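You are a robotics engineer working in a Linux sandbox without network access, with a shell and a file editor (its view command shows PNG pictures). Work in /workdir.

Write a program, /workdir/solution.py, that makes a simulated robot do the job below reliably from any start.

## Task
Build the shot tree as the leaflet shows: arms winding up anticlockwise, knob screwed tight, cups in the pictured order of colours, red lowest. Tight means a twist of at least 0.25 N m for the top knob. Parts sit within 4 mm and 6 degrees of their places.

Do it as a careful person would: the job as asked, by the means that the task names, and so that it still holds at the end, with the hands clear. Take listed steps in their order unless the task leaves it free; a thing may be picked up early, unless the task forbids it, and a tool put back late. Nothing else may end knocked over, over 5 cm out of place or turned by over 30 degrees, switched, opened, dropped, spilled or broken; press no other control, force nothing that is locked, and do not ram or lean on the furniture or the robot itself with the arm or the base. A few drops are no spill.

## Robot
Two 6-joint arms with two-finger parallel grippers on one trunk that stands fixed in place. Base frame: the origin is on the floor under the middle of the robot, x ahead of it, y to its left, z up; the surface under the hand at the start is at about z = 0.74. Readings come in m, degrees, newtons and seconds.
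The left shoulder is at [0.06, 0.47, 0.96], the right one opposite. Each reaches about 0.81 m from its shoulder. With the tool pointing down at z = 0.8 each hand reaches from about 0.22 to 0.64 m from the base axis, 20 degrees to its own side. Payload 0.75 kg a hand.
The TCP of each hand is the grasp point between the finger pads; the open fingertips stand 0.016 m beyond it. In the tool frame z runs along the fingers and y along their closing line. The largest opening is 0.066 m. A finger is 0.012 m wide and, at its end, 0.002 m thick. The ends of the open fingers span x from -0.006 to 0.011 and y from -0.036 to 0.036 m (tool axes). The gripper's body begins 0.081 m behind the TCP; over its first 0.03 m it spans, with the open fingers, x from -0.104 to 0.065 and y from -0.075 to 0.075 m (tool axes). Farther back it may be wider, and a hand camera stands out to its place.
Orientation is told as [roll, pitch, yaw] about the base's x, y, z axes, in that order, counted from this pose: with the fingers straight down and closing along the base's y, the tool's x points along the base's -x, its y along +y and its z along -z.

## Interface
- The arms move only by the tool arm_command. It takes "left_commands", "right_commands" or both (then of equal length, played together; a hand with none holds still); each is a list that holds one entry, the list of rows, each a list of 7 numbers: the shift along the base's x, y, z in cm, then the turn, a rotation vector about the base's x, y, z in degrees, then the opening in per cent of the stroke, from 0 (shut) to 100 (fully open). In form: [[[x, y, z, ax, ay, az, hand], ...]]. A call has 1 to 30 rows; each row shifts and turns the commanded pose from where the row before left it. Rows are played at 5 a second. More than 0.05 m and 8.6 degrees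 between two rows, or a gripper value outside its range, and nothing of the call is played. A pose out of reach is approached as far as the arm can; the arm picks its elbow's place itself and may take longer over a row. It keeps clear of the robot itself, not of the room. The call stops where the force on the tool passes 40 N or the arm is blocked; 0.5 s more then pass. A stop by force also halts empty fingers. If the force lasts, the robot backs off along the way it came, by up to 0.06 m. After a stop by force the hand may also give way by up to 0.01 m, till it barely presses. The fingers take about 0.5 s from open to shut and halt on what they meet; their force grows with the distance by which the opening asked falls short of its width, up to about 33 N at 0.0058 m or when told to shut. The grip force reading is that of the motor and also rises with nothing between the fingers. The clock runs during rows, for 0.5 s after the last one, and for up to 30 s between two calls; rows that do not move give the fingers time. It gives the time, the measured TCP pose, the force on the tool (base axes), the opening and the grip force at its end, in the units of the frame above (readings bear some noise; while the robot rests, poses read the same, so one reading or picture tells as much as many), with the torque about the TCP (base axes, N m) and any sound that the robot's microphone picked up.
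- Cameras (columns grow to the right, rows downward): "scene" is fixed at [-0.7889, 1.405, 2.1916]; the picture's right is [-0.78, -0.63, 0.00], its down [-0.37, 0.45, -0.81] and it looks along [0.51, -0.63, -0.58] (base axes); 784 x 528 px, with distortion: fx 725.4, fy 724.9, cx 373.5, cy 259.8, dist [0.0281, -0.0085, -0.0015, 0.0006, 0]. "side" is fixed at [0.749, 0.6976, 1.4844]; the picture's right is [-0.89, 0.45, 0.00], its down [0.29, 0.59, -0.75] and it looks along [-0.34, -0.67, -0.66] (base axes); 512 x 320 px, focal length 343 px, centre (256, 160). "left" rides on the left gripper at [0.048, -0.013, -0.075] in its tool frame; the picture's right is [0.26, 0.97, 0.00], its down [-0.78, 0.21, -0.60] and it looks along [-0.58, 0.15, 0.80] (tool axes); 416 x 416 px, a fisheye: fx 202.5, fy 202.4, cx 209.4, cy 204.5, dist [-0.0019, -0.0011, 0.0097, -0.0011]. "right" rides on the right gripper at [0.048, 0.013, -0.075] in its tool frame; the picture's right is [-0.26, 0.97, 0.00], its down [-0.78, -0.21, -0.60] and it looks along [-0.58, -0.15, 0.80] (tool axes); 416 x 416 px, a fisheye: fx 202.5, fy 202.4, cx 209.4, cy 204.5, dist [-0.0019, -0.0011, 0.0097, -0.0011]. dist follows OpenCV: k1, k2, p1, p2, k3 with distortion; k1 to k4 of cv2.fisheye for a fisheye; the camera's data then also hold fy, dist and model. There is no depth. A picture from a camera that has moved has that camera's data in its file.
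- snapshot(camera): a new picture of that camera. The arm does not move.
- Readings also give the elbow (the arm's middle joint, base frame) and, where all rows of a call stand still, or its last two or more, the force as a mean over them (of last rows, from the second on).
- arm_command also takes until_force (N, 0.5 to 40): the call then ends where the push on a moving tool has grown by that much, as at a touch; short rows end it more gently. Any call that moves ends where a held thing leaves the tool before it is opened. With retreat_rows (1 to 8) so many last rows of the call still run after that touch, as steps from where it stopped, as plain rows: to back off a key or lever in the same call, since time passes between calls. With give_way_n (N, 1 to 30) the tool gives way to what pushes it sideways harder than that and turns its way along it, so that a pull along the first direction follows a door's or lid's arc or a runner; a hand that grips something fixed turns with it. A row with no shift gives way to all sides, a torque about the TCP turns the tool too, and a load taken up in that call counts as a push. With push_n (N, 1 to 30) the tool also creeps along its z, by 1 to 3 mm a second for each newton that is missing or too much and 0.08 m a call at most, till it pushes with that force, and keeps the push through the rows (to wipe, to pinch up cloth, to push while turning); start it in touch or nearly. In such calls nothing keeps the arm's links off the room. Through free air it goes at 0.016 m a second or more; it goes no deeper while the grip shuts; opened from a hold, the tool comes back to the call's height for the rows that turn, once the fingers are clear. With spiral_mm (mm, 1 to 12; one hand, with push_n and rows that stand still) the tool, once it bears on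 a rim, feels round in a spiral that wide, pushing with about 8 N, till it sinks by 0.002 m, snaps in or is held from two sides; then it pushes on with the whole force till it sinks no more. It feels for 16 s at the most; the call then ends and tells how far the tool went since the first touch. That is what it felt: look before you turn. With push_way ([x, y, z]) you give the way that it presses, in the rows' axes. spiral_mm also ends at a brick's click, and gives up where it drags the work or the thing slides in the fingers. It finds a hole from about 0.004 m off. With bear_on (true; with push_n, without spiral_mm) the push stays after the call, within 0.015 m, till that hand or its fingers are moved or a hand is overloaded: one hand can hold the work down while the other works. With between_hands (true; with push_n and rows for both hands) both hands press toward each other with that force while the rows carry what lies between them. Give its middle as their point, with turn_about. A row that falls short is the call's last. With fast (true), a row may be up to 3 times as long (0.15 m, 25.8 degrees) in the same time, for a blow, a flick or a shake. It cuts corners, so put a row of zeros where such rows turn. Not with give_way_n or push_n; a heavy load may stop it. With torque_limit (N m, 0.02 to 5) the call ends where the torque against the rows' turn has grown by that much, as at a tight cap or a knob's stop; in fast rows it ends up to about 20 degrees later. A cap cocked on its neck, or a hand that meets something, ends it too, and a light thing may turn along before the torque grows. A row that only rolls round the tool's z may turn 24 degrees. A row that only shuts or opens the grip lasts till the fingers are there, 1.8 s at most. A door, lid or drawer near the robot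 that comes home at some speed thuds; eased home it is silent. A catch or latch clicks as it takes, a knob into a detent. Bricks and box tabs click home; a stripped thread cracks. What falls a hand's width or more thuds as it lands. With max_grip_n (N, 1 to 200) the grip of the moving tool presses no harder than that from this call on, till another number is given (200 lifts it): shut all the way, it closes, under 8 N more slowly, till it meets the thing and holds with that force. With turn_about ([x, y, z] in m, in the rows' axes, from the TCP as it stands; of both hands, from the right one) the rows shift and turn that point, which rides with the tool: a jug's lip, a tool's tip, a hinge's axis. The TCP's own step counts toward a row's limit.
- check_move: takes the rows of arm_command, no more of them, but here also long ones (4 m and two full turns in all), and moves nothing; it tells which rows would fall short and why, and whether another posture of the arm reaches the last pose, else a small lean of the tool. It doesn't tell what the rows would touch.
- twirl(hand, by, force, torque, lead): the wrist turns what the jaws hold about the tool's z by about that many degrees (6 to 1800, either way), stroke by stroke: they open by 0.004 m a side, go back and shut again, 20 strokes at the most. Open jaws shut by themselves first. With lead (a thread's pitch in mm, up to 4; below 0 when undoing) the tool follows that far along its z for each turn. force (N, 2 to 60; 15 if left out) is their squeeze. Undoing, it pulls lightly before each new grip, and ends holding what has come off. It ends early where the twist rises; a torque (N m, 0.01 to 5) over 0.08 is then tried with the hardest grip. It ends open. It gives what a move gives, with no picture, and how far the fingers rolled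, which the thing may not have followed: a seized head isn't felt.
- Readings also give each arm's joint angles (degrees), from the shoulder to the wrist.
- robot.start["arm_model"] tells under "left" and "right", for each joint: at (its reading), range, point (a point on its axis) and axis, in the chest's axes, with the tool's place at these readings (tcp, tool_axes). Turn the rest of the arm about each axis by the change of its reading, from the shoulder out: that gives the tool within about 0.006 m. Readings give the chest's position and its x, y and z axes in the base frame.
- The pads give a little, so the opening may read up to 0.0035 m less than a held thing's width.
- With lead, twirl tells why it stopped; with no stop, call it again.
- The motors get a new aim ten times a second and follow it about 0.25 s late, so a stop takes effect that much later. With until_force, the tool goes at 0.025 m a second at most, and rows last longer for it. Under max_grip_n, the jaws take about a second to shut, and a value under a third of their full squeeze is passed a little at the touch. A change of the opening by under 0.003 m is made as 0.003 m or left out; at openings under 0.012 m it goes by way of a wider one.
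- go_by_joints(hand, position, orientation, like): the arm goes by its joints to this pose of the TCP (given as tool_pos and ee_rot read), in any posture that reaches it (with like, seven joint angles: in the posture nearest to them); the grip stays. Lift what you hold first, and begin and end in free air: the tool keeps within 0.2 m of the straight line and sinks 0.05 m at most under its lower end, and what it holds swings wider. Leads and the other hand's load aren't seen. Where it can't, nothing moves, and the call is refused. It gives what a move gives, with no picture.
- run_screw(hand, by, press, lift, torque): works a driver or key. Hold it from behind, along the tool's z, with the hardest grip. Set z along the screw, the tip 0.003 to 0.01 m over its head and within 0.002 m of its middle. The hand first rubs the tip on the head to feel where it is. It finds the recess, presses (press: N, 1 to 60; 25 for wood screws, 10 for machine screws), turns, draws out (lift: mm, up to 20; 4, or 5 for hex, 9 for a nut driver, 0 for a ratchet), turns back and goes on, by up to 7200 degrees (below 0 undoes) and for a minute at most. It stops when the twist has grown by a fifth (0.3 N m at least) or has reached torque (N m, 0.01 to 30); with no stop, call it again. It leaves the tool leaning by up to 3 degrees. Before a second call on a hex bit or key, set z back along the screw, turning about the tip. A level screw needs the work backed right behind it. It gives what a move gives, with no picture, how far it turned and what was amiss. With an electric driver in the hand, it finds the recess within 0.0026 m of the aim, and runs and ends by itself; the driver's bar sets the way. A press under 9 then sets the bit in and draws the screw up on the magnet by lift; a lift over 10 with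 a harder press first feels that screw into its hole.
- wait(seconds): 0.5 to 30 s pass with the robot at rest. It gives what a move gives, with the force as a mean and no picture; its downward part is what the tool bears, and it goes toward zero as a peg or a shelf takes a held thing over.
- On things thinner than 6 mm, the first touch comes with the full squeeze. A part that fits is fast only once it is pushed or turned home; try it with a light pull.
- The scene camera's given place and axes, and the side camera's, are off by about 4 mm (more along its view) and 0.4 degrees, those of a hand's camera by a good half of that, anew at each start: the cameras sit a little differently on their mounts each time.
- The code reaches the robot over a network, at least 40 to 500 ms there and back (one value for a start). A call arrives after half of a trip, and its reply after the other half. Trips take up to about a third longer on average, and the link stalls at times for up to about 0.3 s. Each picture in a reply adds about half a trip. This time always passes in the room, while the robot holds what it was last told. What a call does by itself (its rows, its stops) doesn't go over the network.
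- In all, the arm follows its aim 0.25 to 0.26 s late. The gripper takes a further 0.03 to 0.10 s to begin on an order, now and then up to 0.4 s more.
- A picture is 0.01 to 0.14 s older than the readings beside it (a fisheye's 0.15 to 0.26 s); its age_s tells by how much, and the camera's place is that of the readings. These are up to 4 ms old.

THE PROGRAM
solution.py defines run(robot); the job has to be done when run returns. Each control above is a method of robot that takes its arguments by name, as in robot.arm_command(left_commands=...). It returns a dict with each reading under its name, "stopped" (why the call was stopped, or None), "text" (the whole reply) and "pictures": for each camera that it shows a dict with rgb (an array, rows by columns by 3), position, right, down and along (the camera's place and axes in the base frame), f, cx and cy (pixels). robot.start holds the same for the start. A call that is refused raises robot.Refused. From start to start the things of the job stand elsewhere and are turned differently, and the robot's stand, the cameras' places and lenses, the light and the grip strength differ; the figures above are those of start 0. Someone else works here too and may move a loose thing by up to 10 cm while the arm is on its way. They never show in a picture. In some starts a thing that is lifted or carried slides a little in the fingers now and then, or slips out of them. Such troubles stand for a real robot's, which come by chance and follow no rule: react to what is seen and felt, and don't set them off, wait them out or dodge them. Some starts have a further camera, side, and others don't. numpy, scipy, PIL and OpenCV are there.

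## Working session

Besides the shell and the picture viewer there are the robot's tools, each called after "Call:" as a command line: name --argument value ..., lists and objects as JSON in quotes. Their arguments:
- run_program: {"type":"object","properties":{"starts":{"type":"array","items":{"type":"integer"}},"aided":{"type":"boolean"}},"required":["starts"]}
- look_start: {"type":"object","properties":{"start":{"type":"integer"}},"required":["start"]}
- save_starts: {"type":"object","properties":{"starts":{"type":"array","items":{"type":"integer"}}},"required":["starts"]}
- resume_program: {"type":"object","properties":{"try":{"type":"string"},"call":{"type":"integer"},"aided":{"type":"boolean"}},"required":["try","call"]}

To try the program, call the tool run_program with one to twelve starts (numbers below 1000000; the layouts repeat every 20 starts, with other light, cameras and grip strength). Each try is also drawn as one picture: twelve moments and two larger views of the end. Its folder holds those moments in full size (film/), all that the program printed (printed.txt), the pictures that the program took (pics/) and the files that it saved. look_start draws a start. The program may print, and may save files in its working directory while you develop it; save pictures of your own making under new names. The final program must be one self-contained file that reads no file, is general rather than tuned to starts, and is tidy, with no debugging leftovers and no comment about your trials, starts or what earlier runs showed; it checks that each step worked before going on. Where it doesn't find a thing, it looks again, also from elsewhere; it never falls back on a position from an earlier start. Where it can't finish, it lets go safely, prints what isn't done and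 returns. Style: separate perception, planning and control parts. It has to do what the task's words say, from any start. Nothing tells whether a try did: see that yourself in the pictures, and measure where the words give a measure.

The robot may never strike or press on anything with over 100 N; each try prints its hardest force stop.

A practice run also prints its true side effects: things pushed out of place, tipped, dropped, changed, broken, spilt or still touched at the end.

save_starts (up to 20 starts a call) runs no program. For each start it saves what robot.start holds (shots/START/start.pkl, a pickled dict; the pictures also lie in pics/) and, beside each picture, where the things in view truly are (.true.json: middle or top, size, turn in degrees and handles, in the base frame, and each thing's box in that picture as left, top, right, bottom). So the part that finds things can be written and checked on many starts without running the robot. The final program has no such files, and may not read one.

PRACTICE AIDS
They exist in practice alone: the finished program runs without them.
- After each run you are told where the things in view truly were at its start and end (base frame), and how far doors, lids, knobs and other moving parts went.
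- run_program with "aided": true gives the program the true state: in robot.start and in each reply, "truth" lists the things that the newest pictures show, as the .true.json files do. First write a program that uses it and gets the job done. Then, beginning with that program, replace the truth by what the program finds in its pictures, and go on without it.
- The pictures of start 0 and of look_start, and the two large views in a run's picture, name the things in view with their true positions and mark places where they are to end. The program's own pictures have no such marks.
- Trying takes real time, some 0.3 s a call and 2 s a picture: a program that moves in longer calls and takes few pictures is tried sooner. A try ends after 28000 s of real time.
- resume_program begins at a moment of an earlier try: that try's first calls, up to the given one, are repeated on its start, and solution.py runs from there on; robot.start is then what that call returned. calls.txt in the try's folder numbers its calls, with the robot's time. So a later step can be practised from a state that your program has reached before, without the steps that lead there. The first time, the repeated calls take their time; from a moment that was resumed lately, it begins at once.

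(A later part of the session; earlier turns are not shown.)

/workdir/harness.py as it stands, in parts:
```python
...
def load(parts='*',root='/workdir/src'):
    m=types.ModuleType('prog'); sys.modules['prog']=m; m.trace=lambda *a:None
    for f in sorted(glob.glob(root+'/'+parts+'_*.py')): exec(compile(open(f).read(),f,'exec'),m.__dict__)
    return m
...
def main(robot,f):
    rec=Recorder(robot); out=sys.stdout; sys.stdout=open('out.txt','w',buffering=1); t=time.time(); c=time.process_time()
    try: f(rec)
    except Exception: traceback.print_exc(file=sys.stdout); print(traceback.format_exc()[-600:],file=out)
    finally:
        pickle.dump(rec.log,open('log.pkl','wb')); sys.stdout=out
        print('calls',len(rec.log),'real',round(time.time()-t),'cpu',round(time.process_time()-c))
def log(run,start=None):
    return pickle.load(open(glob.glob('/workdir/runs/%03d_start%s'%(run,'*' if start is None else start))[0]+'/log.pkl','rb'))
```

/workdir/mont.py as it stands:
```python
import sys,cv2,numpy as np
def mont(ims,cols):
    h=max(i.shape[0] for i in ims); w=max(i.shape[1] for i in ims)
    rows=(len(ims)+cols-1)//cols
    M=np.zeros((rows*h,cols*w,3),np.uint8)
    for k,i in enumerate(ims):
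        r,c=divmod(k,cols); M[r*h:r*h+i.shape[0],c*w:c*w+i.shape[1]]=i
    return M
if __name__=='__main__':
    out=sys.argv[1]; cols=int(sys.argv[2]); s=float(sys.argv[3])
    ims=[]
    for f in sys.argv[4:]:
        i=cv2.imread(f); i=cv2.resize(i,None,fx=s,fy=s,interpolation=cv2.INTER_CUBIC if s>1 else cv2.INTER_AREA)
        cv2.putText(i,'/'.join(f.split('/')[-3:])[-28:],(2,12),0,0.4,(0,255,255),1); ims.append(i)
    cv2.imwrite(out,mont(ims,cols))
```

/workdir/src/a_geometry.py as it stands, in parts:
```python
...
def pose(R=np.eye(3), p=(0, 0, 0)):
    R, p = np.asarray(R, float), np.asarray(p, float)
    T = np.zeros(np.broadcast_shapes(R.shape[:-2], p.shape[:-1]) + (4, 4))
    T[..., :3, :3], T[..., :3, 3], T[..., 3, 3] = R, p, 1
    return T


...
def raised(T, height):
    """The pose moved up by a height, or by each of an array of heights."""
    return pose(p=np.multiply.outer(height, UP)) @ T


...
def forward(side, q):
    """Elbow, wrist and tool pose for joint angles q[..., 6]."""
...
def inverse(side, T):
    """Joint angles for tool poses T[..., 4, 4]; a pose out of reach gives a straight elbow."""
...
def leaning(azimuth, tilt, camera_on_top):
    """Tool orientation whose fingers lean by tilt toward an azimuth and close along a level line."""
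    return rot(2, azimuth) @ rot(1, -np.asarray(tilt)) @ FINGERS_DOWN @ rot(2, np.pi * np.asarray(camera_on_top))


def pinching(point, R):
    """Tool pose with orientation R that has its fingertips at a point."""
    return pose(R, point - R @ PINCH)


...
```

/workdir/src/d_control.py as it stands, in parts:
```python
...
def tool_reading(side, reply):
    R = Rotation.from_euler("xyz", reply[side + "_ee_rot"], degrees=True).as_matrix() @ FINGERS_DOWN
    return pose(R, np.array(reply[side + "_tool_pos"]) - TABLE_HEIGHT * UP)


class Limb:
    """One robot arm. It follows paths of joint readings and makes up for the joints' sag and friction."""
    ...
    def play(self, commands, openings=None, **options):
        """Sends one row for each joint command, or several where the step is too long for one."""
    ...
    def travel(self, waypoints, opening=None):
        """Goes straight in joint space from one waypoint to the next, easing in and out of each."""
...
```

```bash
cd /workdir; cut -c1-170 runs/021_start3/out.txt
```

```text
   rough 57 [0.81 2.11 3.63]
   travel c39 l [-0.27  0.15 -0.35  0.28 -0.1  -0.46]
   travel c40 r [ 0.01 -0.34  0.6   0.04 -0.37  0.11]
   look c41 tre:0.95/0.87/4 n 10
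yaw [ 1  1  1  2  2  2  3  4  7 10 10 12 12 10  7  2  1  0  0  1  0  1  0]
c41 tree [464.1   -7.96] 90.5458
c41 pick arm right tilt 30 top az 0 cost 0.5
   travel c42 r [ 0.08  0.29 -0.26 -0.01  0.25 -0.26]
   look c43 tre:0.31/0.86/0 n 8
   path c44 r at [ 392.96 -160.26   19.49] err [ 0.06 -0.98  0.08] [-0.27 -0.2  -0.34] F [-1.5 -2.9  0.2] T [ 0.08 -0.08  0.03] w 52.9
   look c45 tre:0.16/0.78/3 n 5
   align [1.21 0.54 0.48]
   grip 0.0356 0.036
   path c47 r at [ 391.2  -160.1    70.74] err [-1.04  0.27 -3.09] [-0.06  0.15  0.43] F [ 3.5  4.5 -1.6] T [-0.02  0.09 -0.05] w 35.6
c47 thread 0
   look c48 tre:0.23/0.83/2 arm*:0.81/0.84/0 n 8
   travel c50 r [-0.02  0.76 -1.38 -0.33  0.82  0.32]
   look c51 tre:0.45/0.97/3 arm*:0.80/0.88/0 n 10
   path c52 r at [465.21 -16.41 220.56] err [ 1.19 -0.18 -1.94] [-0.24  0.19 -0.27] F [ 2.5  2.2 -1.4] T [-0.04 -0.03  0.02] w 35.6
   look c53 tre:0.34/1.00/5 arm*:0.81/0.85/18 n 8
   align [1.23 3.06 0.68]
   path c54 r at [462.98 -16.82 224.06] err [-1.19 -0.5   1.04] [-0.11  0.13  0.05] F [-3.3 -4.  -2.9] T [ 0.03 -0.14 -0.01] w 35.6
   look c55 tre:0.41/0.95/2 arm*:0.80/0.81/3 n 8
   align [2.03 1.29 0.5 ]
   path c56 r at [464.59 -15.84 222.59] err [ 0.52  0.51 -0.21] [ 0.1  -0.2   0.04] F [-0.4 -0.4 -1.6] T [ 0.   -0.09 -0.01] w 35.6
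   look c57 tre:0.37/0.93/3 arm*:0.81/0.81/1 n 8
   align [0.61 0.27 0.1 ]
   path c58 r at [464.22 -15.76 208.43] err [0.18 0.63 0.72] [ 0.12 -0.19  0.11] F [3.9 3.5 0.5] T [-0.1   0.14  0.04] w 35.6
   look c59 tre:0.29/1.00/2 arm*:0.65/0.85/0 n 8
c59 threaded? 0 [ -0.37   0.04 188.83  -0.29  -0.17   0.05]
   path c60 r at [464.61 -16.24 135.44] err [0.29 0.11 1.87] [ 0.15 -0.06  0.07] F [-2.3  0.2 -4.3] T [ 0.02 -0.13 -0.09] w 35.6
   path c62 r at [463.61 -16.95 250.41] err [-0.62 -0.91  0.8 ] [-0.16  0.1   0.09] F [-3.9 -2.9 -2.1] T [ 0.07 -0.01 -0.01] w 52.6
   look c63 tre:0.78/0.93/1 n 11 LOST arm
c63 heights [0.65 0.61 0.71 0.7  0.98 1.   0.99 0.99 0.97 0.99 0.81 0.8  0.8 ]
c63 released at 0.1143 now 0.0453
c63 pick arm right tilt 34 top az -135 cost 0.7
   travel c65 r [ 0.12 -0.13 -0.12 -0.1   0.17 -0.27]
   look c66 tre:0.17/0.90/4 n 5
   path c67 r at [ 609.74 -213.99   19.72] err [0.43 0.43 1.06] [-0.1  -0.04 -0.08] F [-4.1 -3.   0.2] T [ 0.11 -0.08  0.09] w 52.6
   look c68  n 4
   align [0.8  0.95 0.27]
   grip 0.0353 0.036
   path c70 r at [ 607.51 -214.52   69.77] err [-0.97  0.04 -4.8 ] [-0.28  0.37  0.24] F [ 5.6  4.4 -2.6] T [-0.12  0.08 -0.08] w 35.3
c70 thread 1
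   look c71 arm*:0.44/0.90/0 n 4
   travel c72 r [ 0.09 -0.07 -0.04 -0.18  0.34  0.26]
   look c73 tre:0.35/0.98/0 arm*:0.43/0.97/2 n 12
   path c74 r at [454.51  -8.9  221.54] err [ 0.59 -0.67 -2.36] [-0.07  0.06 -0.06] F [-0.7 -1.4 -1.8] T [ 0.01 -0.04  0.04] w 35.3
   look c75 tre:0.26/1.00/1 arm*:0.43/0.90/1 n 12
   align [1.56 2.91 0.43]
   path c76 r at [454.65  -7.56 224.86] err [0.85 0.8  0.84] [ 0.11 -0.18 -0.16] F [3.1 6.6 0.5] T [-0.11  0.06 -0.07] w 35.3
   look c77 tre:0.36/0.95/1 arm*:0.43/0.97/1 n 12
   align [0.4  0.26 0.54]
   path c78 r at [454.41  -7.83 210.29] err [0.62 0.55 1.24] [ 0.24 -0.27  0.64] F [ 3.4  0.3 -2.9] T [ 0.13 -0.2   0.14] w 35.3
   look c79 tre:0.22/1.00/0 arm*:0.30/0.94/1 n 12
c79 threaded? 0 [ -0.06   0.34 189.01  -0.39   0.11   0.43]
   path c80 r at [454.27  -8.13 131.53] err [0.28 0.16 3.41] [ 0.39 -0.44  0.54] F [ 1.3  0.  -0.7] T [ 0.03 -0.07  0.05] w 35.3
   path c82 r at [452.98  -8.92 252.48] err [-0.76 -0.15  0.68] [0.17 0.09 0.15] F [-0.9 -3.  -2.3] T [ 0.08 -0.03  0.04] w 52.6
   look c83 tre:0.69/0.95/1 n 12 LOST arm
c83 heights [0.17 0.33 0.58 0.86 0.72 0.97 0.99 1.   1.  ]
c83 released at 0.1075 now 0.0504
c83 pick arm right tilt 34 top az 180 cost 0.5
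   travel c84 r [ 0.   -0.18 -0.16 -0.08  0.53  0.17]
   look c85  n 6
   path c86 r at [ 310.58 -211.07   19.82] err [ 1.06 -0.8   1.18] [-0.21 -0.25  0.14] F [ 0.8  1.9 -0.8] T [-0.11  0.   -0.06] w 52.6
   look c87  n 3
   align [1.04 1.07 0.42]
   grip 0.0356 0.036
   path c89 r at [ 307.93 -211.49   73.19] err [-1.7  -0.25 -1.45] [-0.21  0.16  0.21] F [ 1.3  3.6 -1.8] T [-0.13  0.04 -0.06] w 35.6
c89 thread 2
   look c90 arm*:0.88/0.90/0 n 4
   travel c91 r [ 0.    0.35 -0.71  0.37  0.33 -0.41]
   look c92 tre:0.28/1.00/0 arm*:0.88/0.83/0 n 12
   path c93 r at [455.35  -8.21 223.76] err [0.68 0.41 0.47] [ 0.23  0.18 -0.08] F [1.7 2.4 0.8] T [-0.02  0.01 -0.03] w 35.6
   look c94 tre:0.31/0.94/0 arm*:0.88/0.83/0 n 12
   align [0.6  0.07 0.27]
   path c95 r at [455.02  -8.23 210.22] err [0.31 0.36 1.89] [ 0.18 -0.2  -0.11] F [-0.3 -2.4 -0.9] T [ 0.13 -0.17  0.1 ] w 35.6
   look c96 tre:0.17/1.00/2 arm*:0.76/0.82/0 n 12
c96 threaded? 0 [  0.46   0.27 189.69  -0.17   0.26  -0.21]
   path c97 r at [455.51  -7.97 142.96] err [0.43 0.46 2.99] [ 0.16 -0.22 -0.05] F [ 0.3 -0.1 -1.5] T [ 0.11 -0.05  0.05] w 35.6
   path c99 r at [454.79  -9.2  252.21] err [-0.61 -0.85  1.19] [ 0.07  0.08 -0.01] F [-3.5 -5.4 -2.7] T [ 0.02 -0.09  0.07] w 52.6
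   look c100 arm:0.72/0.45/5 tre:0.66/0.90/1 n 13 LOST arm
c100 heights [0.98 0.94 0.95 0.95 0.97 0.96 0.94]
c100 released at 0.12 now 0.0133
```

```bash
cd /workdir; grep -E "^c|align|^yaw" runs/021_start0/out.txt | cut -c1-130 | awk '/align/{printf "%s",$0; next}{print}' | sed 's/   align//g' | cut -c1-260
```

```text
yaw [ 1  1  1  1  1  2  3  4  5  8 10 11 10  9  7  4  1  0  0  0  0  0  1]
c41 tree [470.74 -10.12] 89.2305
c41 pick arm left tilt 34 top az 180 cost 0.5
 [1.76 1.   0.36]c48 thread 0
 [2.1  0.96 0.28] [2.85 0.06 0.38] [1.65 0.64 0.21] [0.8  0.24 0.13] [1.89 1.27 0.38]c64 threaded? 0 [  0.38  -0.02 188.52  -0.15   0.16  -0.29]
c68 heights [0.26 0.3  0.19 0.57 0.7  0.74 0.82 0.97 0.83 0.97 0.96 0.96 0.96]
c68 released at 0.1143 now 0.0685
c68 pick arm right tilt 34 top az -135 cost 0.5
 [2.71 0.27 0.18] [3.15 0.38 0.29] [1.68 0.55 0.15]c79 thread 1
 [3.89 0.29 0.53] [1.99 0.54 0.2 ] [3.02 0.19 0.28] [2.35 0.15 0.21] [2.66 0.77 0.34]c94 threaded? 0 [  0.12  -4.16 200.83  -1.09   0.37   0.3 ]
 [2.92 0.23 0.39] [2.2  0.51 0.28] [2.81 0.28 0.39] [2.19 0.34 0.16] [1.54 0.95 0.27]c107 threaded? 1 [ -0.15  -2.14 198.2   -0.67   0.2   -0.13]
 [3.5  3.04 0.31] [1.41 1.11 0.12] [2.24 1.18 0.37] [3.74 0.88 0.54] [1.67 1.89 0.21]c120 threaded? 2 [ -0.56  -1.53 196.6   -0.41   0.2    0.11]
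 [2.71 0.69 0.35] [1.44 1.47 0.21] [2.59 0.09 0.32] [2.3  0.96 0.09] [3.41 1.27 0.42]c133 threaded? 3 [ -0.54  -2.1  197.6   -0.74   0.25   0.06]
 [3.29 0.36 0.52] [2.93 0.12 0.22] [2.3  0.64 0.23] [2.96 1.08 0.41] [1.32 3.3  0.41]c146 threaded? 4 [ -0.11  -0.34 192.12   0.11  -0.04  -0.4 ]
 [2.34 0.5  0.13] [2.72 2.93 0.22] [3.46 3.11 0.51] [2.09 2.83 0.61] [2.83 2.26 0.24]c159 threaded? 5 [ -0.08  -0.39 191.68  -0.03   0.08  -0.  ]
c163 heights [0.21 0.13 0.61 0.7  0.81 0.98 0.97 0.99 0.99 0.99]
c163 released at 0.1174 now 0.0537
c163 pick arm left tilt 38 top az 180 cost 0.7
 [1.92 0.28 0.45]c171 thread 2
 [0.69 0.58 0.25]c179 threaded? 0 [  0.41   0.08 188.04  -0.03   0.03   0.  ]
c183 heights [0.87 0.89 0.88 0.9  0.62 0.63 0.57 0.44]
c183 released at 0.1228 now 0.0012
```

```bash
cd /workdir; cat > ov.py <<'EOF'
import sys,cv2,glob
from mont import mont
d=glob.glob('runs/%03d_start%s'%(int(sys.argv[1]),sys.argv[2]))[0]; s=float(sys.argv[4]); ims=[]; crop=eval(sys.argv[6]) if len(sys.argv)>6 else None
for c in eval(sys.argv[3]):
    im=cv2.imread(d+'/ov/%04d.jpg'%c)
    if im is None: continue
    if crop: im=im[2*crop[1]:2*crop[3],2*crop[0]:2*crop[2]]
    im=cv2.resize(im,None,fx=s,fy=s,interpolation=cv2.INTER_AREA if s<1 else cv2.INTER_CUBIC); cv2.putText(im,'c%d'%c,(2,14),0,0.5,(0,255,255)); ims.append(im)
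cv2.imwrite('v/a.png',mont(ims,int(sys.argv[5])))
EOF
python ov.py 21 3 "[41,45,57,63,83,100]" 0.62 3
```

```text
(no output)
```

View /workdir/v/a.png

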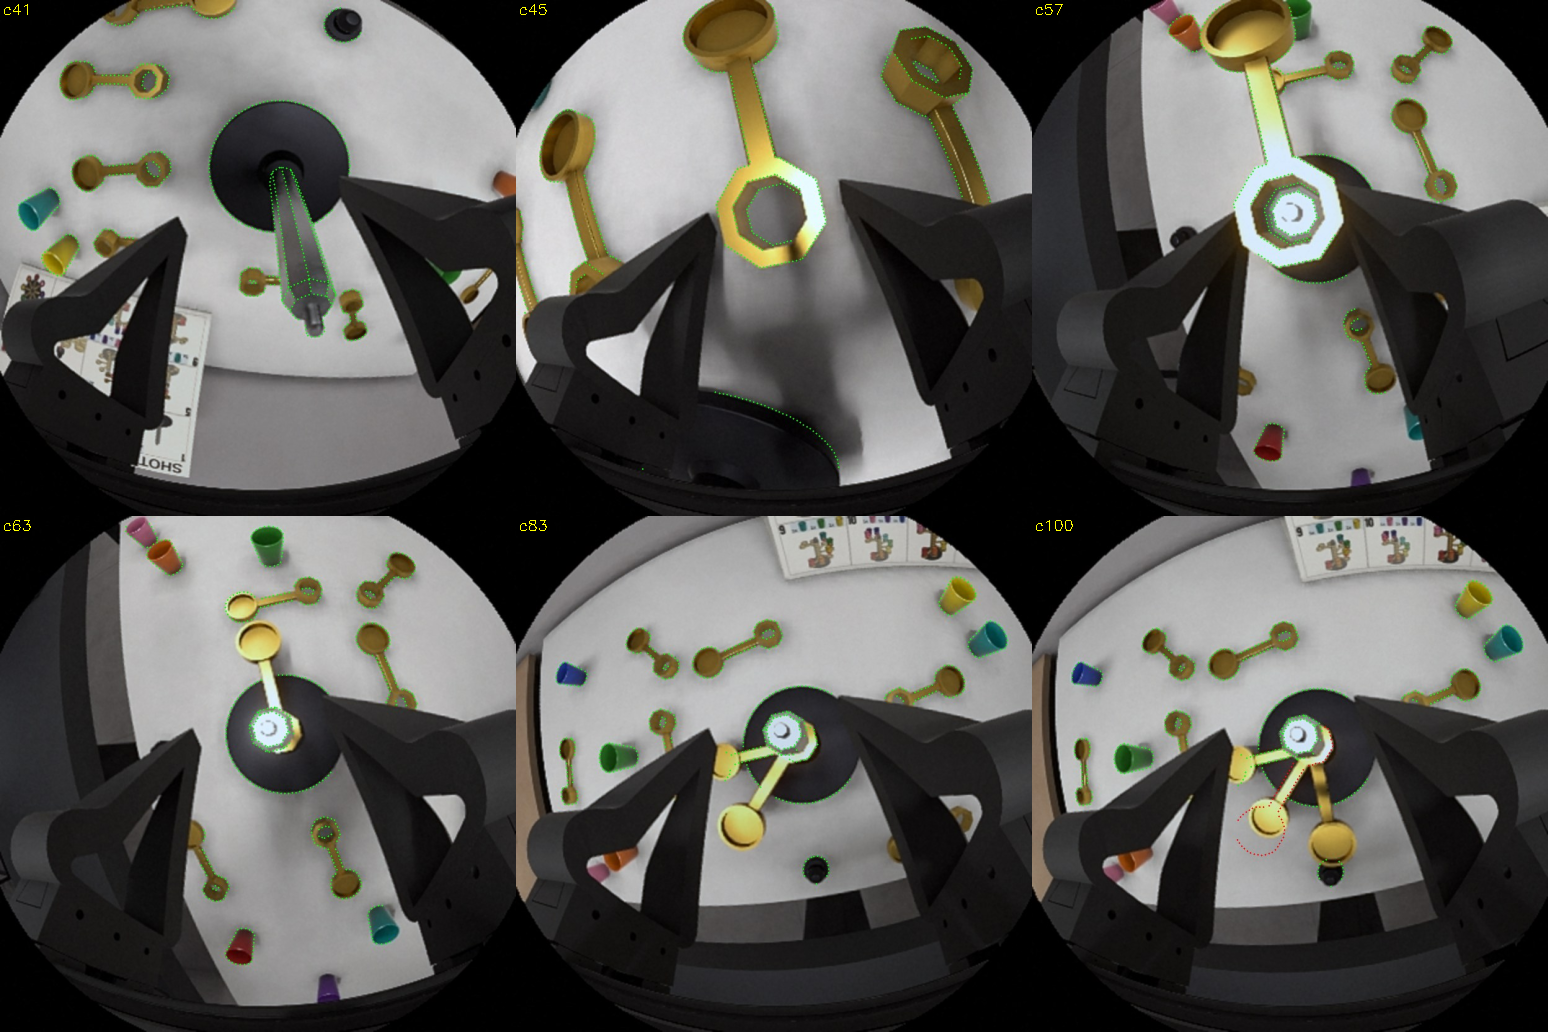

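```bash
cd /workdir; cat > an5.py <<'EOF'
import harness,sys,numpy as np
from scipy.spatial.transform import Rotation as Rot
P=harness.load('[ad]'); D=P.DEG
def moves(run,st,side):
    L=harness.log(run,st); C=P.tool_reading(side,L[0][2]); q=P.inverse(side,C); out=[]
    for i,(n,k,r) in enumerate(L):
        if n=='arm_command' and side+'_commands' in k:
            cs=[]
            for row in k[side+'_commands'][0]:
                C=P.pose(Rot.from_rotvec(np.array(row[3:6])*D).as_matrix()@C[:3,:3],C[:3,3]+np.array(row[:3])/100); cs.append(P.inverse(side,C))
            q1=P.inverse(side,P.tool_reading(side,r)); out.append((i,q,np.array(cs),q1,r)); q=q1
            if r['stopped']: C=P.tool_reading(side,r)
    return out
if __name__=='__main__':
    for i,q0,cs,q1,r in moves(int(sys.argv[1]),sys.argv[2],sys.argv[3]):
        if int(sys.argv[4])<=i<=int(sys.argv[5]) and len(cs)>2: print(i,len(cs),'moved',(q1-q0)/D,'peak-q',(cs[-2]-q1)/D,'rest-q',(cs[-1]-q1)/D)
EOF
python an5.py 21 0 right 80 135
```

```text
81 20 moved [ 20.52   1.28 -38.65  10.93  17.37 -44.04] peak-q [ 0.14 -1.49  4.39 -0.75 -4.64  1.93] rest-q [-0.02 -2.8   4.85 -0.93 -4.93  2.21]
83 6 moved [ 0.03  0.78  4.02 -0.55 -3.92  2.88] peak-q [ 0.15 -1.22  4.34 -1.36 -4.48  2.19] rest-q [-0.01 -2.62  4.14 -1.19 -4.3   1.98]
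85 3 moved [-0.03 -0.04  0.14 -0.07  0.53  0.22] peak-q [ 0.02 -3.98  4.58 -1.04 -4.37  2.09] rest-q [ 0.01 -2.65  4.1  -1.04 -4.61  1.82]
87 3 moved [ 0.03 -0.02  0.02  0.07 -0.39 -0.16] peak-q [-0.01 -4.03  4.66 -0.92 -4.74  1.7 ] rest-q [-0.01 -2.7   4.18 -1.07 -4.44  1.94]
89 3 moved [-0.02 -0.05 -0.07  0.27  0.3  -0.32] peak-q [-0.01 -4.01  4.32 -1.1  -4.35  2.23] rest-q [-0.01 -2.64  4.19 -1.26 -4.56  2.21]
91 3 moved [ 0.01  0.03 -0.07 -0.18 -0.07  0.46] peak-q [-0.02 -2.66  4.24 -1.36 -4.77  2.13] rest-q [-0.02 -2.66  4.25 -1.18 -4.51  1.86]
93 12 moved [ 0.19 -0.41  1.87 -1.16 -2.02  1.09] peak-q [-0.22 -0.37  4.59 -0.69 -4.75  2.25] rest-q [-0.22 -1.76  4.38 -0.52 -4.56  2.03]
95 3 moved [-0.07  0.25 -2.59  0.54  1.94 -1.49] peak-q [-0.2  -1.27  3.79 -1.11 -4.44  1.92] rest-q [-0.04 -2.6   4.27 -1.3  -4.73  2.21]
96 4 moved [-0.07  0.02  1.1   0.44 -0.33  0.51] peak-q [-0.21 -2.52  4.43 -1.07 -4.63  2.19] rest-q [-0.05 -2.55  4.09 -1.22 -4.38  1.95]
98 3 moved [ 0.01 -0.01 -0.   -0.21  0.25 -0.28] peak-q [-0.09 -2.56  4.1  -1.35 -4.23  1.89] rest-q [-0.09 -2.55  4.1  -1.21 -4.5   2.14]
100 3 moved [ 0.02 -0.13  0.34  0.08 -0.44  0.43] peak-q [-0.29 -3.82  4.35 -0.92 -4.51  2.01] rest-q [-0.13 -2.49  3.88 -1.06 -4.21  1.74]
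102 3 moved [-0.04  0.05 -0.06  0.15  0.19 -0.51] peak-q [-0.3  -1.16  3.29 -0.87 -3.94  1.72] rest-q [-0.14 -2.49  3.77 -1.06 -4.24  2.01]
104 3 moved [-0.03  0.11 -0.22  0.24  0.34  0.12] peak-q [-0.13 -1.26  3.4  -1.08 -4.19  2.12] rest-q [-0.13 -2.59  3.88 -1.25 -4.49  1.9 ]
106 14 moved [ 0.12 -0.38  1.85 -0.92 -1.82  1.22] peak-q [-0.08 -0.44  3.57 -1.16 -4.6   2.25] rest-q [-0.24 -1.76  4.04 -1.   -4.91  2.01]
108 3 moved [-0.12  0.75 -3.37  0.22  2.46 -1.39] peak-q [-0.24 -1.64  4.18 -0.79 -4.75  1.79] rest-q [-0.08 -2.96  4.65 -0.97 -5.04  2.07]
109 3 moved [ 0.   -0.21  1.64  0.5  -1.3   0.02] peak-q [-0.12 -4.25  4.44 -0.83 -4.49  1.94] rest-q [-0.12 -2.92  3.97 -0.98 -4.19  1.93]
111 3 moved [ 0.   -0.48  0.61 -0.11  0.08  0.44] peak-q [-0.12 -4.02  4.03 -0.93 -4.02  1.94] rest-q [-0.13 -2.7   3.57 -0.93 -4.28  1.68]
113 3 moved [-0.01 -0.04 -0.51  0.41  0.01 -0.47] peak-q [-0.12 -1.31  3.41 -1.08 -3.99  1.69] rest-q [-0.12 -2.62  3.86 -1.26 -4.28  1.96]
115 3 moved [-0.04  0.3   0.15 -0.53 -0.38  0.5 ] peak-q [-0.09 -1.45  3.99 -1.08 -4.34  1.91] rest-q [-0.09 -2.83  3.76 -0.92 -4.14  1.68]
117 3 moved [-0.03 -0.   -0.11  0.47  0.64 -0.47] peak-q [-0.05 -4.25  3.47 -1.02 -4.02  1.61] rest-q [-0.05 -2.87  3.72 -1.19 -4.22  1.84]
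119 16 moved [ 0.07 -0.58  2.25 -0.74 -1.94  1.05] peak-q [ 0.09 -3.16  3.82 -1.   -4.67  2.02] rest-q [-0.07 -1.85  3.38 -1.16 -4.38  2.26]
121 3 moved [-0.15  0.21 -3.12  0.6   2.25 -1.56] peak-q [-0.14 -1.26  3.64 -1.13 -4.25  1.91] rest-q [ 0.02 -2.57  4.08 -1.31 -4.53  2.18]
122 3 moved [ 0.16  0.26  0.7   0.   -0.41  0.5 ] peak-q [ 0.08 -1.24  4.03 -1.   -4.41  2.17] rest-q [-0.08 -2.62  3.81 -1.16 -4.21  1.96]
124 3 moved [-0.04  0.01 -0.28  0.07  0.66 -0.18] peak-q [-0.05 -1.25  3.52 -1.2  -4.4   1.82] rest-q [-0.05 -2.57  3.98 -1.22 -4.69  2.09]
126 3 moved [ 0.04  0.06  0.25 -0.13 -0.6   0.38] peak-q [-0.12 -2.6   4.22 -1.31 -4.64  2.01] rest-q [-0.12 -2.64  3.87 -1.14 -4.4   1.75]
128 3 moved [-0.12 -0.1  -0.06  0.3   0.07 -0.6 ] peak-q [-0.2  -2.55  3.94 -1.19 -4.2   1.93] rest-q [-0.04 -2.54  3.94 -1.37 -4.47  2.19]
130 3 moved [ 0.    0.05 -0.06 -0.14 -0.2   0.29] peak-q [ 0.14 -2.61  4.52 -1.51 -4.71  2.32] rest-q [-0.02 -2.65  4.18 -1.33 -4.47  2.07]
132 18 moved [ 0.12 -0.53  2.54 -0.84 -1.9   1.28] peak-q [-0.26 -2.91  4.1  -0.94 -4.82  1.98] rest-q [-0.1  -1.58  3.63 -1.09 -4.52  2.22]
134 3 moved [-0.03  0.69 -3.    0.26  2.05 -1.52] peak-q [-0.24 -1.55  3.86 -0.96 -4.36  2.01] rest-q [-0.08 -2.87  4.33 -1.14 -4.65  2.3 ]
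135 3 moved [-0.1  -0.07  0.46  0.64 -0.14  0.51] peak-q [-0.18 -4.09  4.68 -1.06 -4.11  1.99] rest-q [-0.02 -2.77  4.22 -1.22 -4.36  1.73]
```

```bash
cd /workdir; cp solution.py dev_main.py; cat > solution.py <<'EOF'
import os; os.environ['OMP_NUM_THREADS']=os.environ['OPENBLAS_NUM_THREADS']='1'
import sys; sys.path.insert(0,'/workdir')
import harness, numpy as np, pickle
P=harness.load('[ad]'); D=P.DEG
def job(robot):
    L=P.Limb(robot,'right'); s='right'; out=[]
    T=P.forward(s,L.q)[2]; L.travel([P.inverse(s,P.raised(T,0.08))])
    for T0 in (P.pinching(np.array([0.58,-0.15,0.22]),P.leaning(0*D,34*D,1)),P.pinching(np.array([0.5,-0.2,0.22]),P.leaning(75*D,25*D,1))):
        q0=P.inverse(s,T0); L.travel([q0]); print(q0/D)
        # staircase of plain commands, all joints at once
        base=L.command.copy()
        for a in [-2,-1.5,-1,-.75,-.5,-.25,0,.25,.5,.75,1,1.5,2,1.75,1.5,1.25,1,.75,.5,0,-.5,-1,0]:
            L.play((base+a*D*np.array([.5,1,-1,.5,-.5,.5]))[None]); r=robot.log[-1][2]; print(a,(L.q-q0)/D,r['right_joint angles'])
def run(robot): harness.main(robot,job)
EOF
```

```text
(no output)
```

Call:
run_program --starts '[0]'

```text
start 0: the program ran to its end; ended at 62 s after 52 calls; force stops 0; side effects: none; picture: runs/022_start0/film.png
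truly, at the start (base frame, m): tree arm middle [0.305, 0.145, 0.75], turned 78.0 degrees; red shot cup middle [0.278, -0.439, 0.768], turned -15.0 degrees; tree arm middle [0.301, -0.27, 0.75], turned -52.0 degrees; orange shot cup middle [0.51, 0.302, 0.768], turned 92.0 degrees; tree arm middle [0.416, 0.19, 0.75], turned -120.0 degrees; yellow shot cup middle [0.608, -0.3, 0.768], turned 170.0 degrees; tree arm middle [0.409, -0.277, 0.75], turned -97.0 degrees; green shot cup middle [0.347, 0.368, 0.768], turned -111.0 degrees; tree arm middle [0.621, 0.022, 0.75], turned -72.0 degrees; teal shot cup middle [0.375, -0.423, 0.768], turned 168.0 degrees; tree arm middle [0.528, -0.207, 0.75], turned 90.0 degrees; blue shot cup middle [0.651, 0.315, 0.768], turned 21.0 degrees; tree arm middle [0.586, 0.186, 0.75], turned 117.0 degrees; purple shot cup middle [0.466, -0.402, 0.768], turned 168.0 degrees; tree arm middle [0.603, -0.14, 0.75], turned 86.0 degrees; pink shot cup middle [0.437, 0.42, 0.768], turned 134.0 degrees
truly, at the end (base frame, m): tree arm middle [0.305, 0.145, 0.75], turned 78.0 degrees; red shot cup middle [0.278, -0.439, 0.768], turned -15.0 degrees; tree arm middle [0.301, -0.27, 0.75], turned -52.0 degrees; orange shot cup middle [0.51, 0.302, 0.768], turned 92.0 degrees; tree arm middle [0.416, 0.19, 0.75], turned -120.0 degrees; yellow shot cup middle [0.608, -0.3, 0.768], turned 170.0 degrees; tree arm middle [0.409, -0.277, 0.75], turned -97.0 degrees; green shot cup middle [0.347, 0.368, 0.768], turned -111.0 degrees; tree arm middle [0.621, 0.022, 0.75], turned -72.0 degrees; teal shot cup middle [0.375, -0.423, 0.768], turned 168.0 degrees; tree arm middle [0.528, -0.207, 0.75], turned 90.0 degrees; blue shot cup middle [0.651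, 0.315, 0.768], turned 21.0 degrees; tree arm middle [0.586, 0.186, 0.75], turned 117.0 degrees; purple shot cup middle [0.466, -0.402, 0.768], turned 168.0 degrees; tree arm middle [0.603, -0.14, 0.75], turned 86.0 degrees; pink shot cup middle [0.437, 0.42, 0.768], turned 134.0 degrees
calls 53 real 32 cpu 0
```

```bash
cd /workdir; cat runs/022_start0/out.txt
```

```text
[  38.78   33.26   65.36  -24.9    56.27 -131.88]
-2 [-0.92 -0.44  1.52 -0.63  0.32 -0.71] [37.9, 32.8, 0.0, 67.0, -25.6, 56.4, -132.6]
-1.5 [-0.84 -0.54  1.65 -0.82  0.74 -0.71] [37.9, 32.7, 0.0, 67.0, -25.8, 57.0, -132.6]
-1 [-0.68 -0.54  1.44 -0.78  0.23 -0.65] [38.1, 32.7, 0.0, 66.9, -25.8, 56.4, -132.5]
-0.75 [-0.61 -0.56  1.2  -0.44  0.08 -0.37] [38.2, 32.7, 0.0, 66.5, -25.4, 56.4, -132.3]
-0.5 [-0.49 -0.59  1.15 -0.44  0.03 -0.22] [38.3, 32.7, 0.0, 66.5, -25.4, 56.4, -132.1]
-0.25 [-0.27 -0.57  0.84 -0.39  0.03 -0.16] [38.5, 32.7, 0.0, 66.2, -25.4, 56.3, -132.1]
0 [-0.19 -0.54  0.66 -0.18 -0.27  0.24] [38.6, 32.7, 0.0, 66.1, -25.1, 55.9, -131.7]
0.25 [-0.06 -0.56  0.5  -0.27 -0.43  0.41] [38.7, 32.7, 0.0, 65.8, -25.1, 55.9, -131.6]
0.5 [ 0.03 -0.52  0.19  0.29 -0.8   0.4 ] [38.8, 32.7, 0.0, 65.6, -24.6, 55.4, -131.5]
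0.75 [ 0.16 -0.4  -0.09  0.35 -0.81  0.42] [38.9, 32.8, 0.0, 65.3, -24.6, 55.4, -131.5]
1 [ 0.36 -0.11 -0.45  0.31 -0.85  0.49] [39.1, 33.2, 0.0, 64.9, -24.6, 55.4, -131.5]
1.5 [ 0.51  0.28 -0.76  0.61 -0.94  0.81] [39.3, 33.5, 0.0, 64.6, -24.3, 55.3, -131.1]
2 [ 0.62  0.85 -1.35  1.16 -1.16  0.84] [39.4, 34.1, 0.0, 64.0, -23.8, 55.1, -131.0]
1.75 [ 0.63  0.9  -1.45  1.21 -1.15  0.71] [39.4, 34.1, 0.0, 63.9, -23.7, 55.0, -131.2]
1.5 [ 0.62  0.85 -1.33  0.95 -1.27  0.7 ] [39.4, 34.1, 0.0, 63.9, -24.0, 55.1, -131.2]
1.25 [ 0.65  0.9  -1.4   0.86 -1.18  0.78] [39.4, 34.1, 0.0, 64.0, -24.0, 55.1, -131.2]
1 [ 0.59  0.84 -0.81  0.76 -1.23  0.72] [39.4, 34.1, 0.0, 64.5, -24.1, 55.1, -131.3]
0.75 [ 0.42  0.86 -0.51  0.72 -1.24  0.39] [39.2, 34.1, 0.0, 64.8, -24.3, 55.0, -131.4]
0.5 [ 0.31  0.87 -0.43  0.72 -1.19  0.25] [39.1, 34.1, 0.0, 64.9, -24.3, 55.1, -131.6]
0 [ 0.23  0.87  0.11 -0.12 -0.88  0.44] [39.0, 34.1, 0.0, 65.5, -25.1, 55.4, -131.4]
-0.5 [-0.1   0.64  0.99 -0.19 -0.99  0.09] [38.7, 33.9, 0.0, 66.3, -25.1, 55.4, -131.8]
-1 [-0.36  0.24  0.95 -0.35 -0.19 -0.19] [38.4, 33.5, 0.0, 66.3, -25.2, 56.0, -132.1]
0 [-0.13  0.21  0.36 -0.23 -0.01  0.05] [38.6, 33.5, 0.0, 65.8, -25.2, 56.2, -131.8]
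[ 23.41  20.62  82.79  21.98  62.24 120.54]
-2 [-0.89 -0.76  1.79 -0.88  0.39 -1.01] [22.5, 19.9, 0.0, 84.6, 21.2, 62.6, 119.4]
-1.5 [-0.93 -0.84  1.89 -0.85  0.41 -1.16] [22.5, 19.8, 0.0, 84.7, 21.2, 62.7, 119.4]
-1 [-0.91 -0.88  1.36 -0.48  0.48 -1.13] [22.5, 19.8, 0.0, 84.1, 21.5, 62.8, 119.4]
-0.75 [-0.69 -0.82  0.76 -0.47  0.74 -0.85] [22.7, 19.8, 0.0, 83.6, 21.6, 62.9, 119.6]
-0.5 [-0.51 -0.86  0.8  -0.37  0.31 -0.37] [22.8, 19.8, 0.0, 83.6, 21.7, 62.6, 120.0]
-0.25 [-0.48 -0.83  0.44 -0.33  0.37 -0.34] [22.9, 19.8, 0.0, 83.2, 21.7, 62.6, 120.1]
0 [-0.4  -0.77  0.08 -0.18  0.38 -0.23] [23.0, 19.8, 0.0, 82.9, 21.9, 62.6, 120.2]
0.25 [-0.19 -0.77 -0.03 -0.02  0.15 -0.25] [23.2, 19.8, 0.0, 82.9, 22.0, 62.3, 120.2]
0.5 [-0.07 -0.6  -0.22  0.02  0.04 -0.07] [23.4, 20.0, 0.0, 82.6, 22.0, 62.3, 120.4]
0.75 [ 0.07 -0.28 -0.52  0.04  0.05  0.04] [23.5, 20.3, 0.0, 82.3, 22.0, 62.2, 120.6]
1 [ 0.16 -0.21 -0.53  0.57 -0.4   0.22] [23.5, 20.4, 0.0, 82.3, 22.6, 61.8, 120.7]
1.5 [ 0.4   0.37 -1.11  0.69 -0.41  0.46] [23.8, 21.0, 0.0, 81.7, 22.7, 61.7, 121.0]
2 [ 0.68  0.85 -1.59  0.88 -0.72  0.54] [24.1, 21.4, 0.0, 81.3, 22.8, 61.4, 121.1]
1.75 [ 0.71  0.84 -1.59  0.81 -0.81  0.61] [24.1, 21.4, 0.0, 81.2, 22.8, 61.4, 121.1]
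1.5 [ 0.7   0.87 -1.61  0.84 -0.77  0.49] [24.1, 21.5, 0.0, 81.2, 22.8, 61.4, 121.0]
1.25 [ 0.55  0.8  -1.21  0.89 -0.92  0.31] [24.0, 21.5, 0.0, 81.5, 22.9, 61.4, 120.8]
1 [ 0.54  0.81 -1.24  0.62 -0.71  0.34] [23.9, 21.5, 0.0, 81.5, 22.7, 61.5, 120.8]
0.75 [ 0.31  0.83 -0.92  0.62 -0.74  0.2 ] [23.7, 21.4, 0.0, 81.8, 22.7, 61.6, 120.6]
0.5 [ 0.24  0.84 -0.91  0.39 -0.13  0.24] [23.6, 21.4, 0.0, 82.0, 22.4, 62.0, 120.6]
0 [-0.15  0.84 -0.85  0.33  0.1  -0.01] [23.2, 21.4, 0.0, 82.0, 22.4, 62.2, 120.5]
-0.5 [-0.33  0.74  0.07  0.02  0.03 -0.76] [23.1, 21.3, 0.0, 82.9, 22.1, 62.2, 119.6]
-1 [-0.51  0.12  0.82 -0.21  0.13 -0.86] [22.9, 20.7, 0.0, 83.7, 21.9, 62.3, 119.6]
0 [-0.38  0.12  0.43  0.02  0.16 -0.26] [23.0, 20.7, 0.0, 83.3, 22.1, 62.4, 120.1]
```

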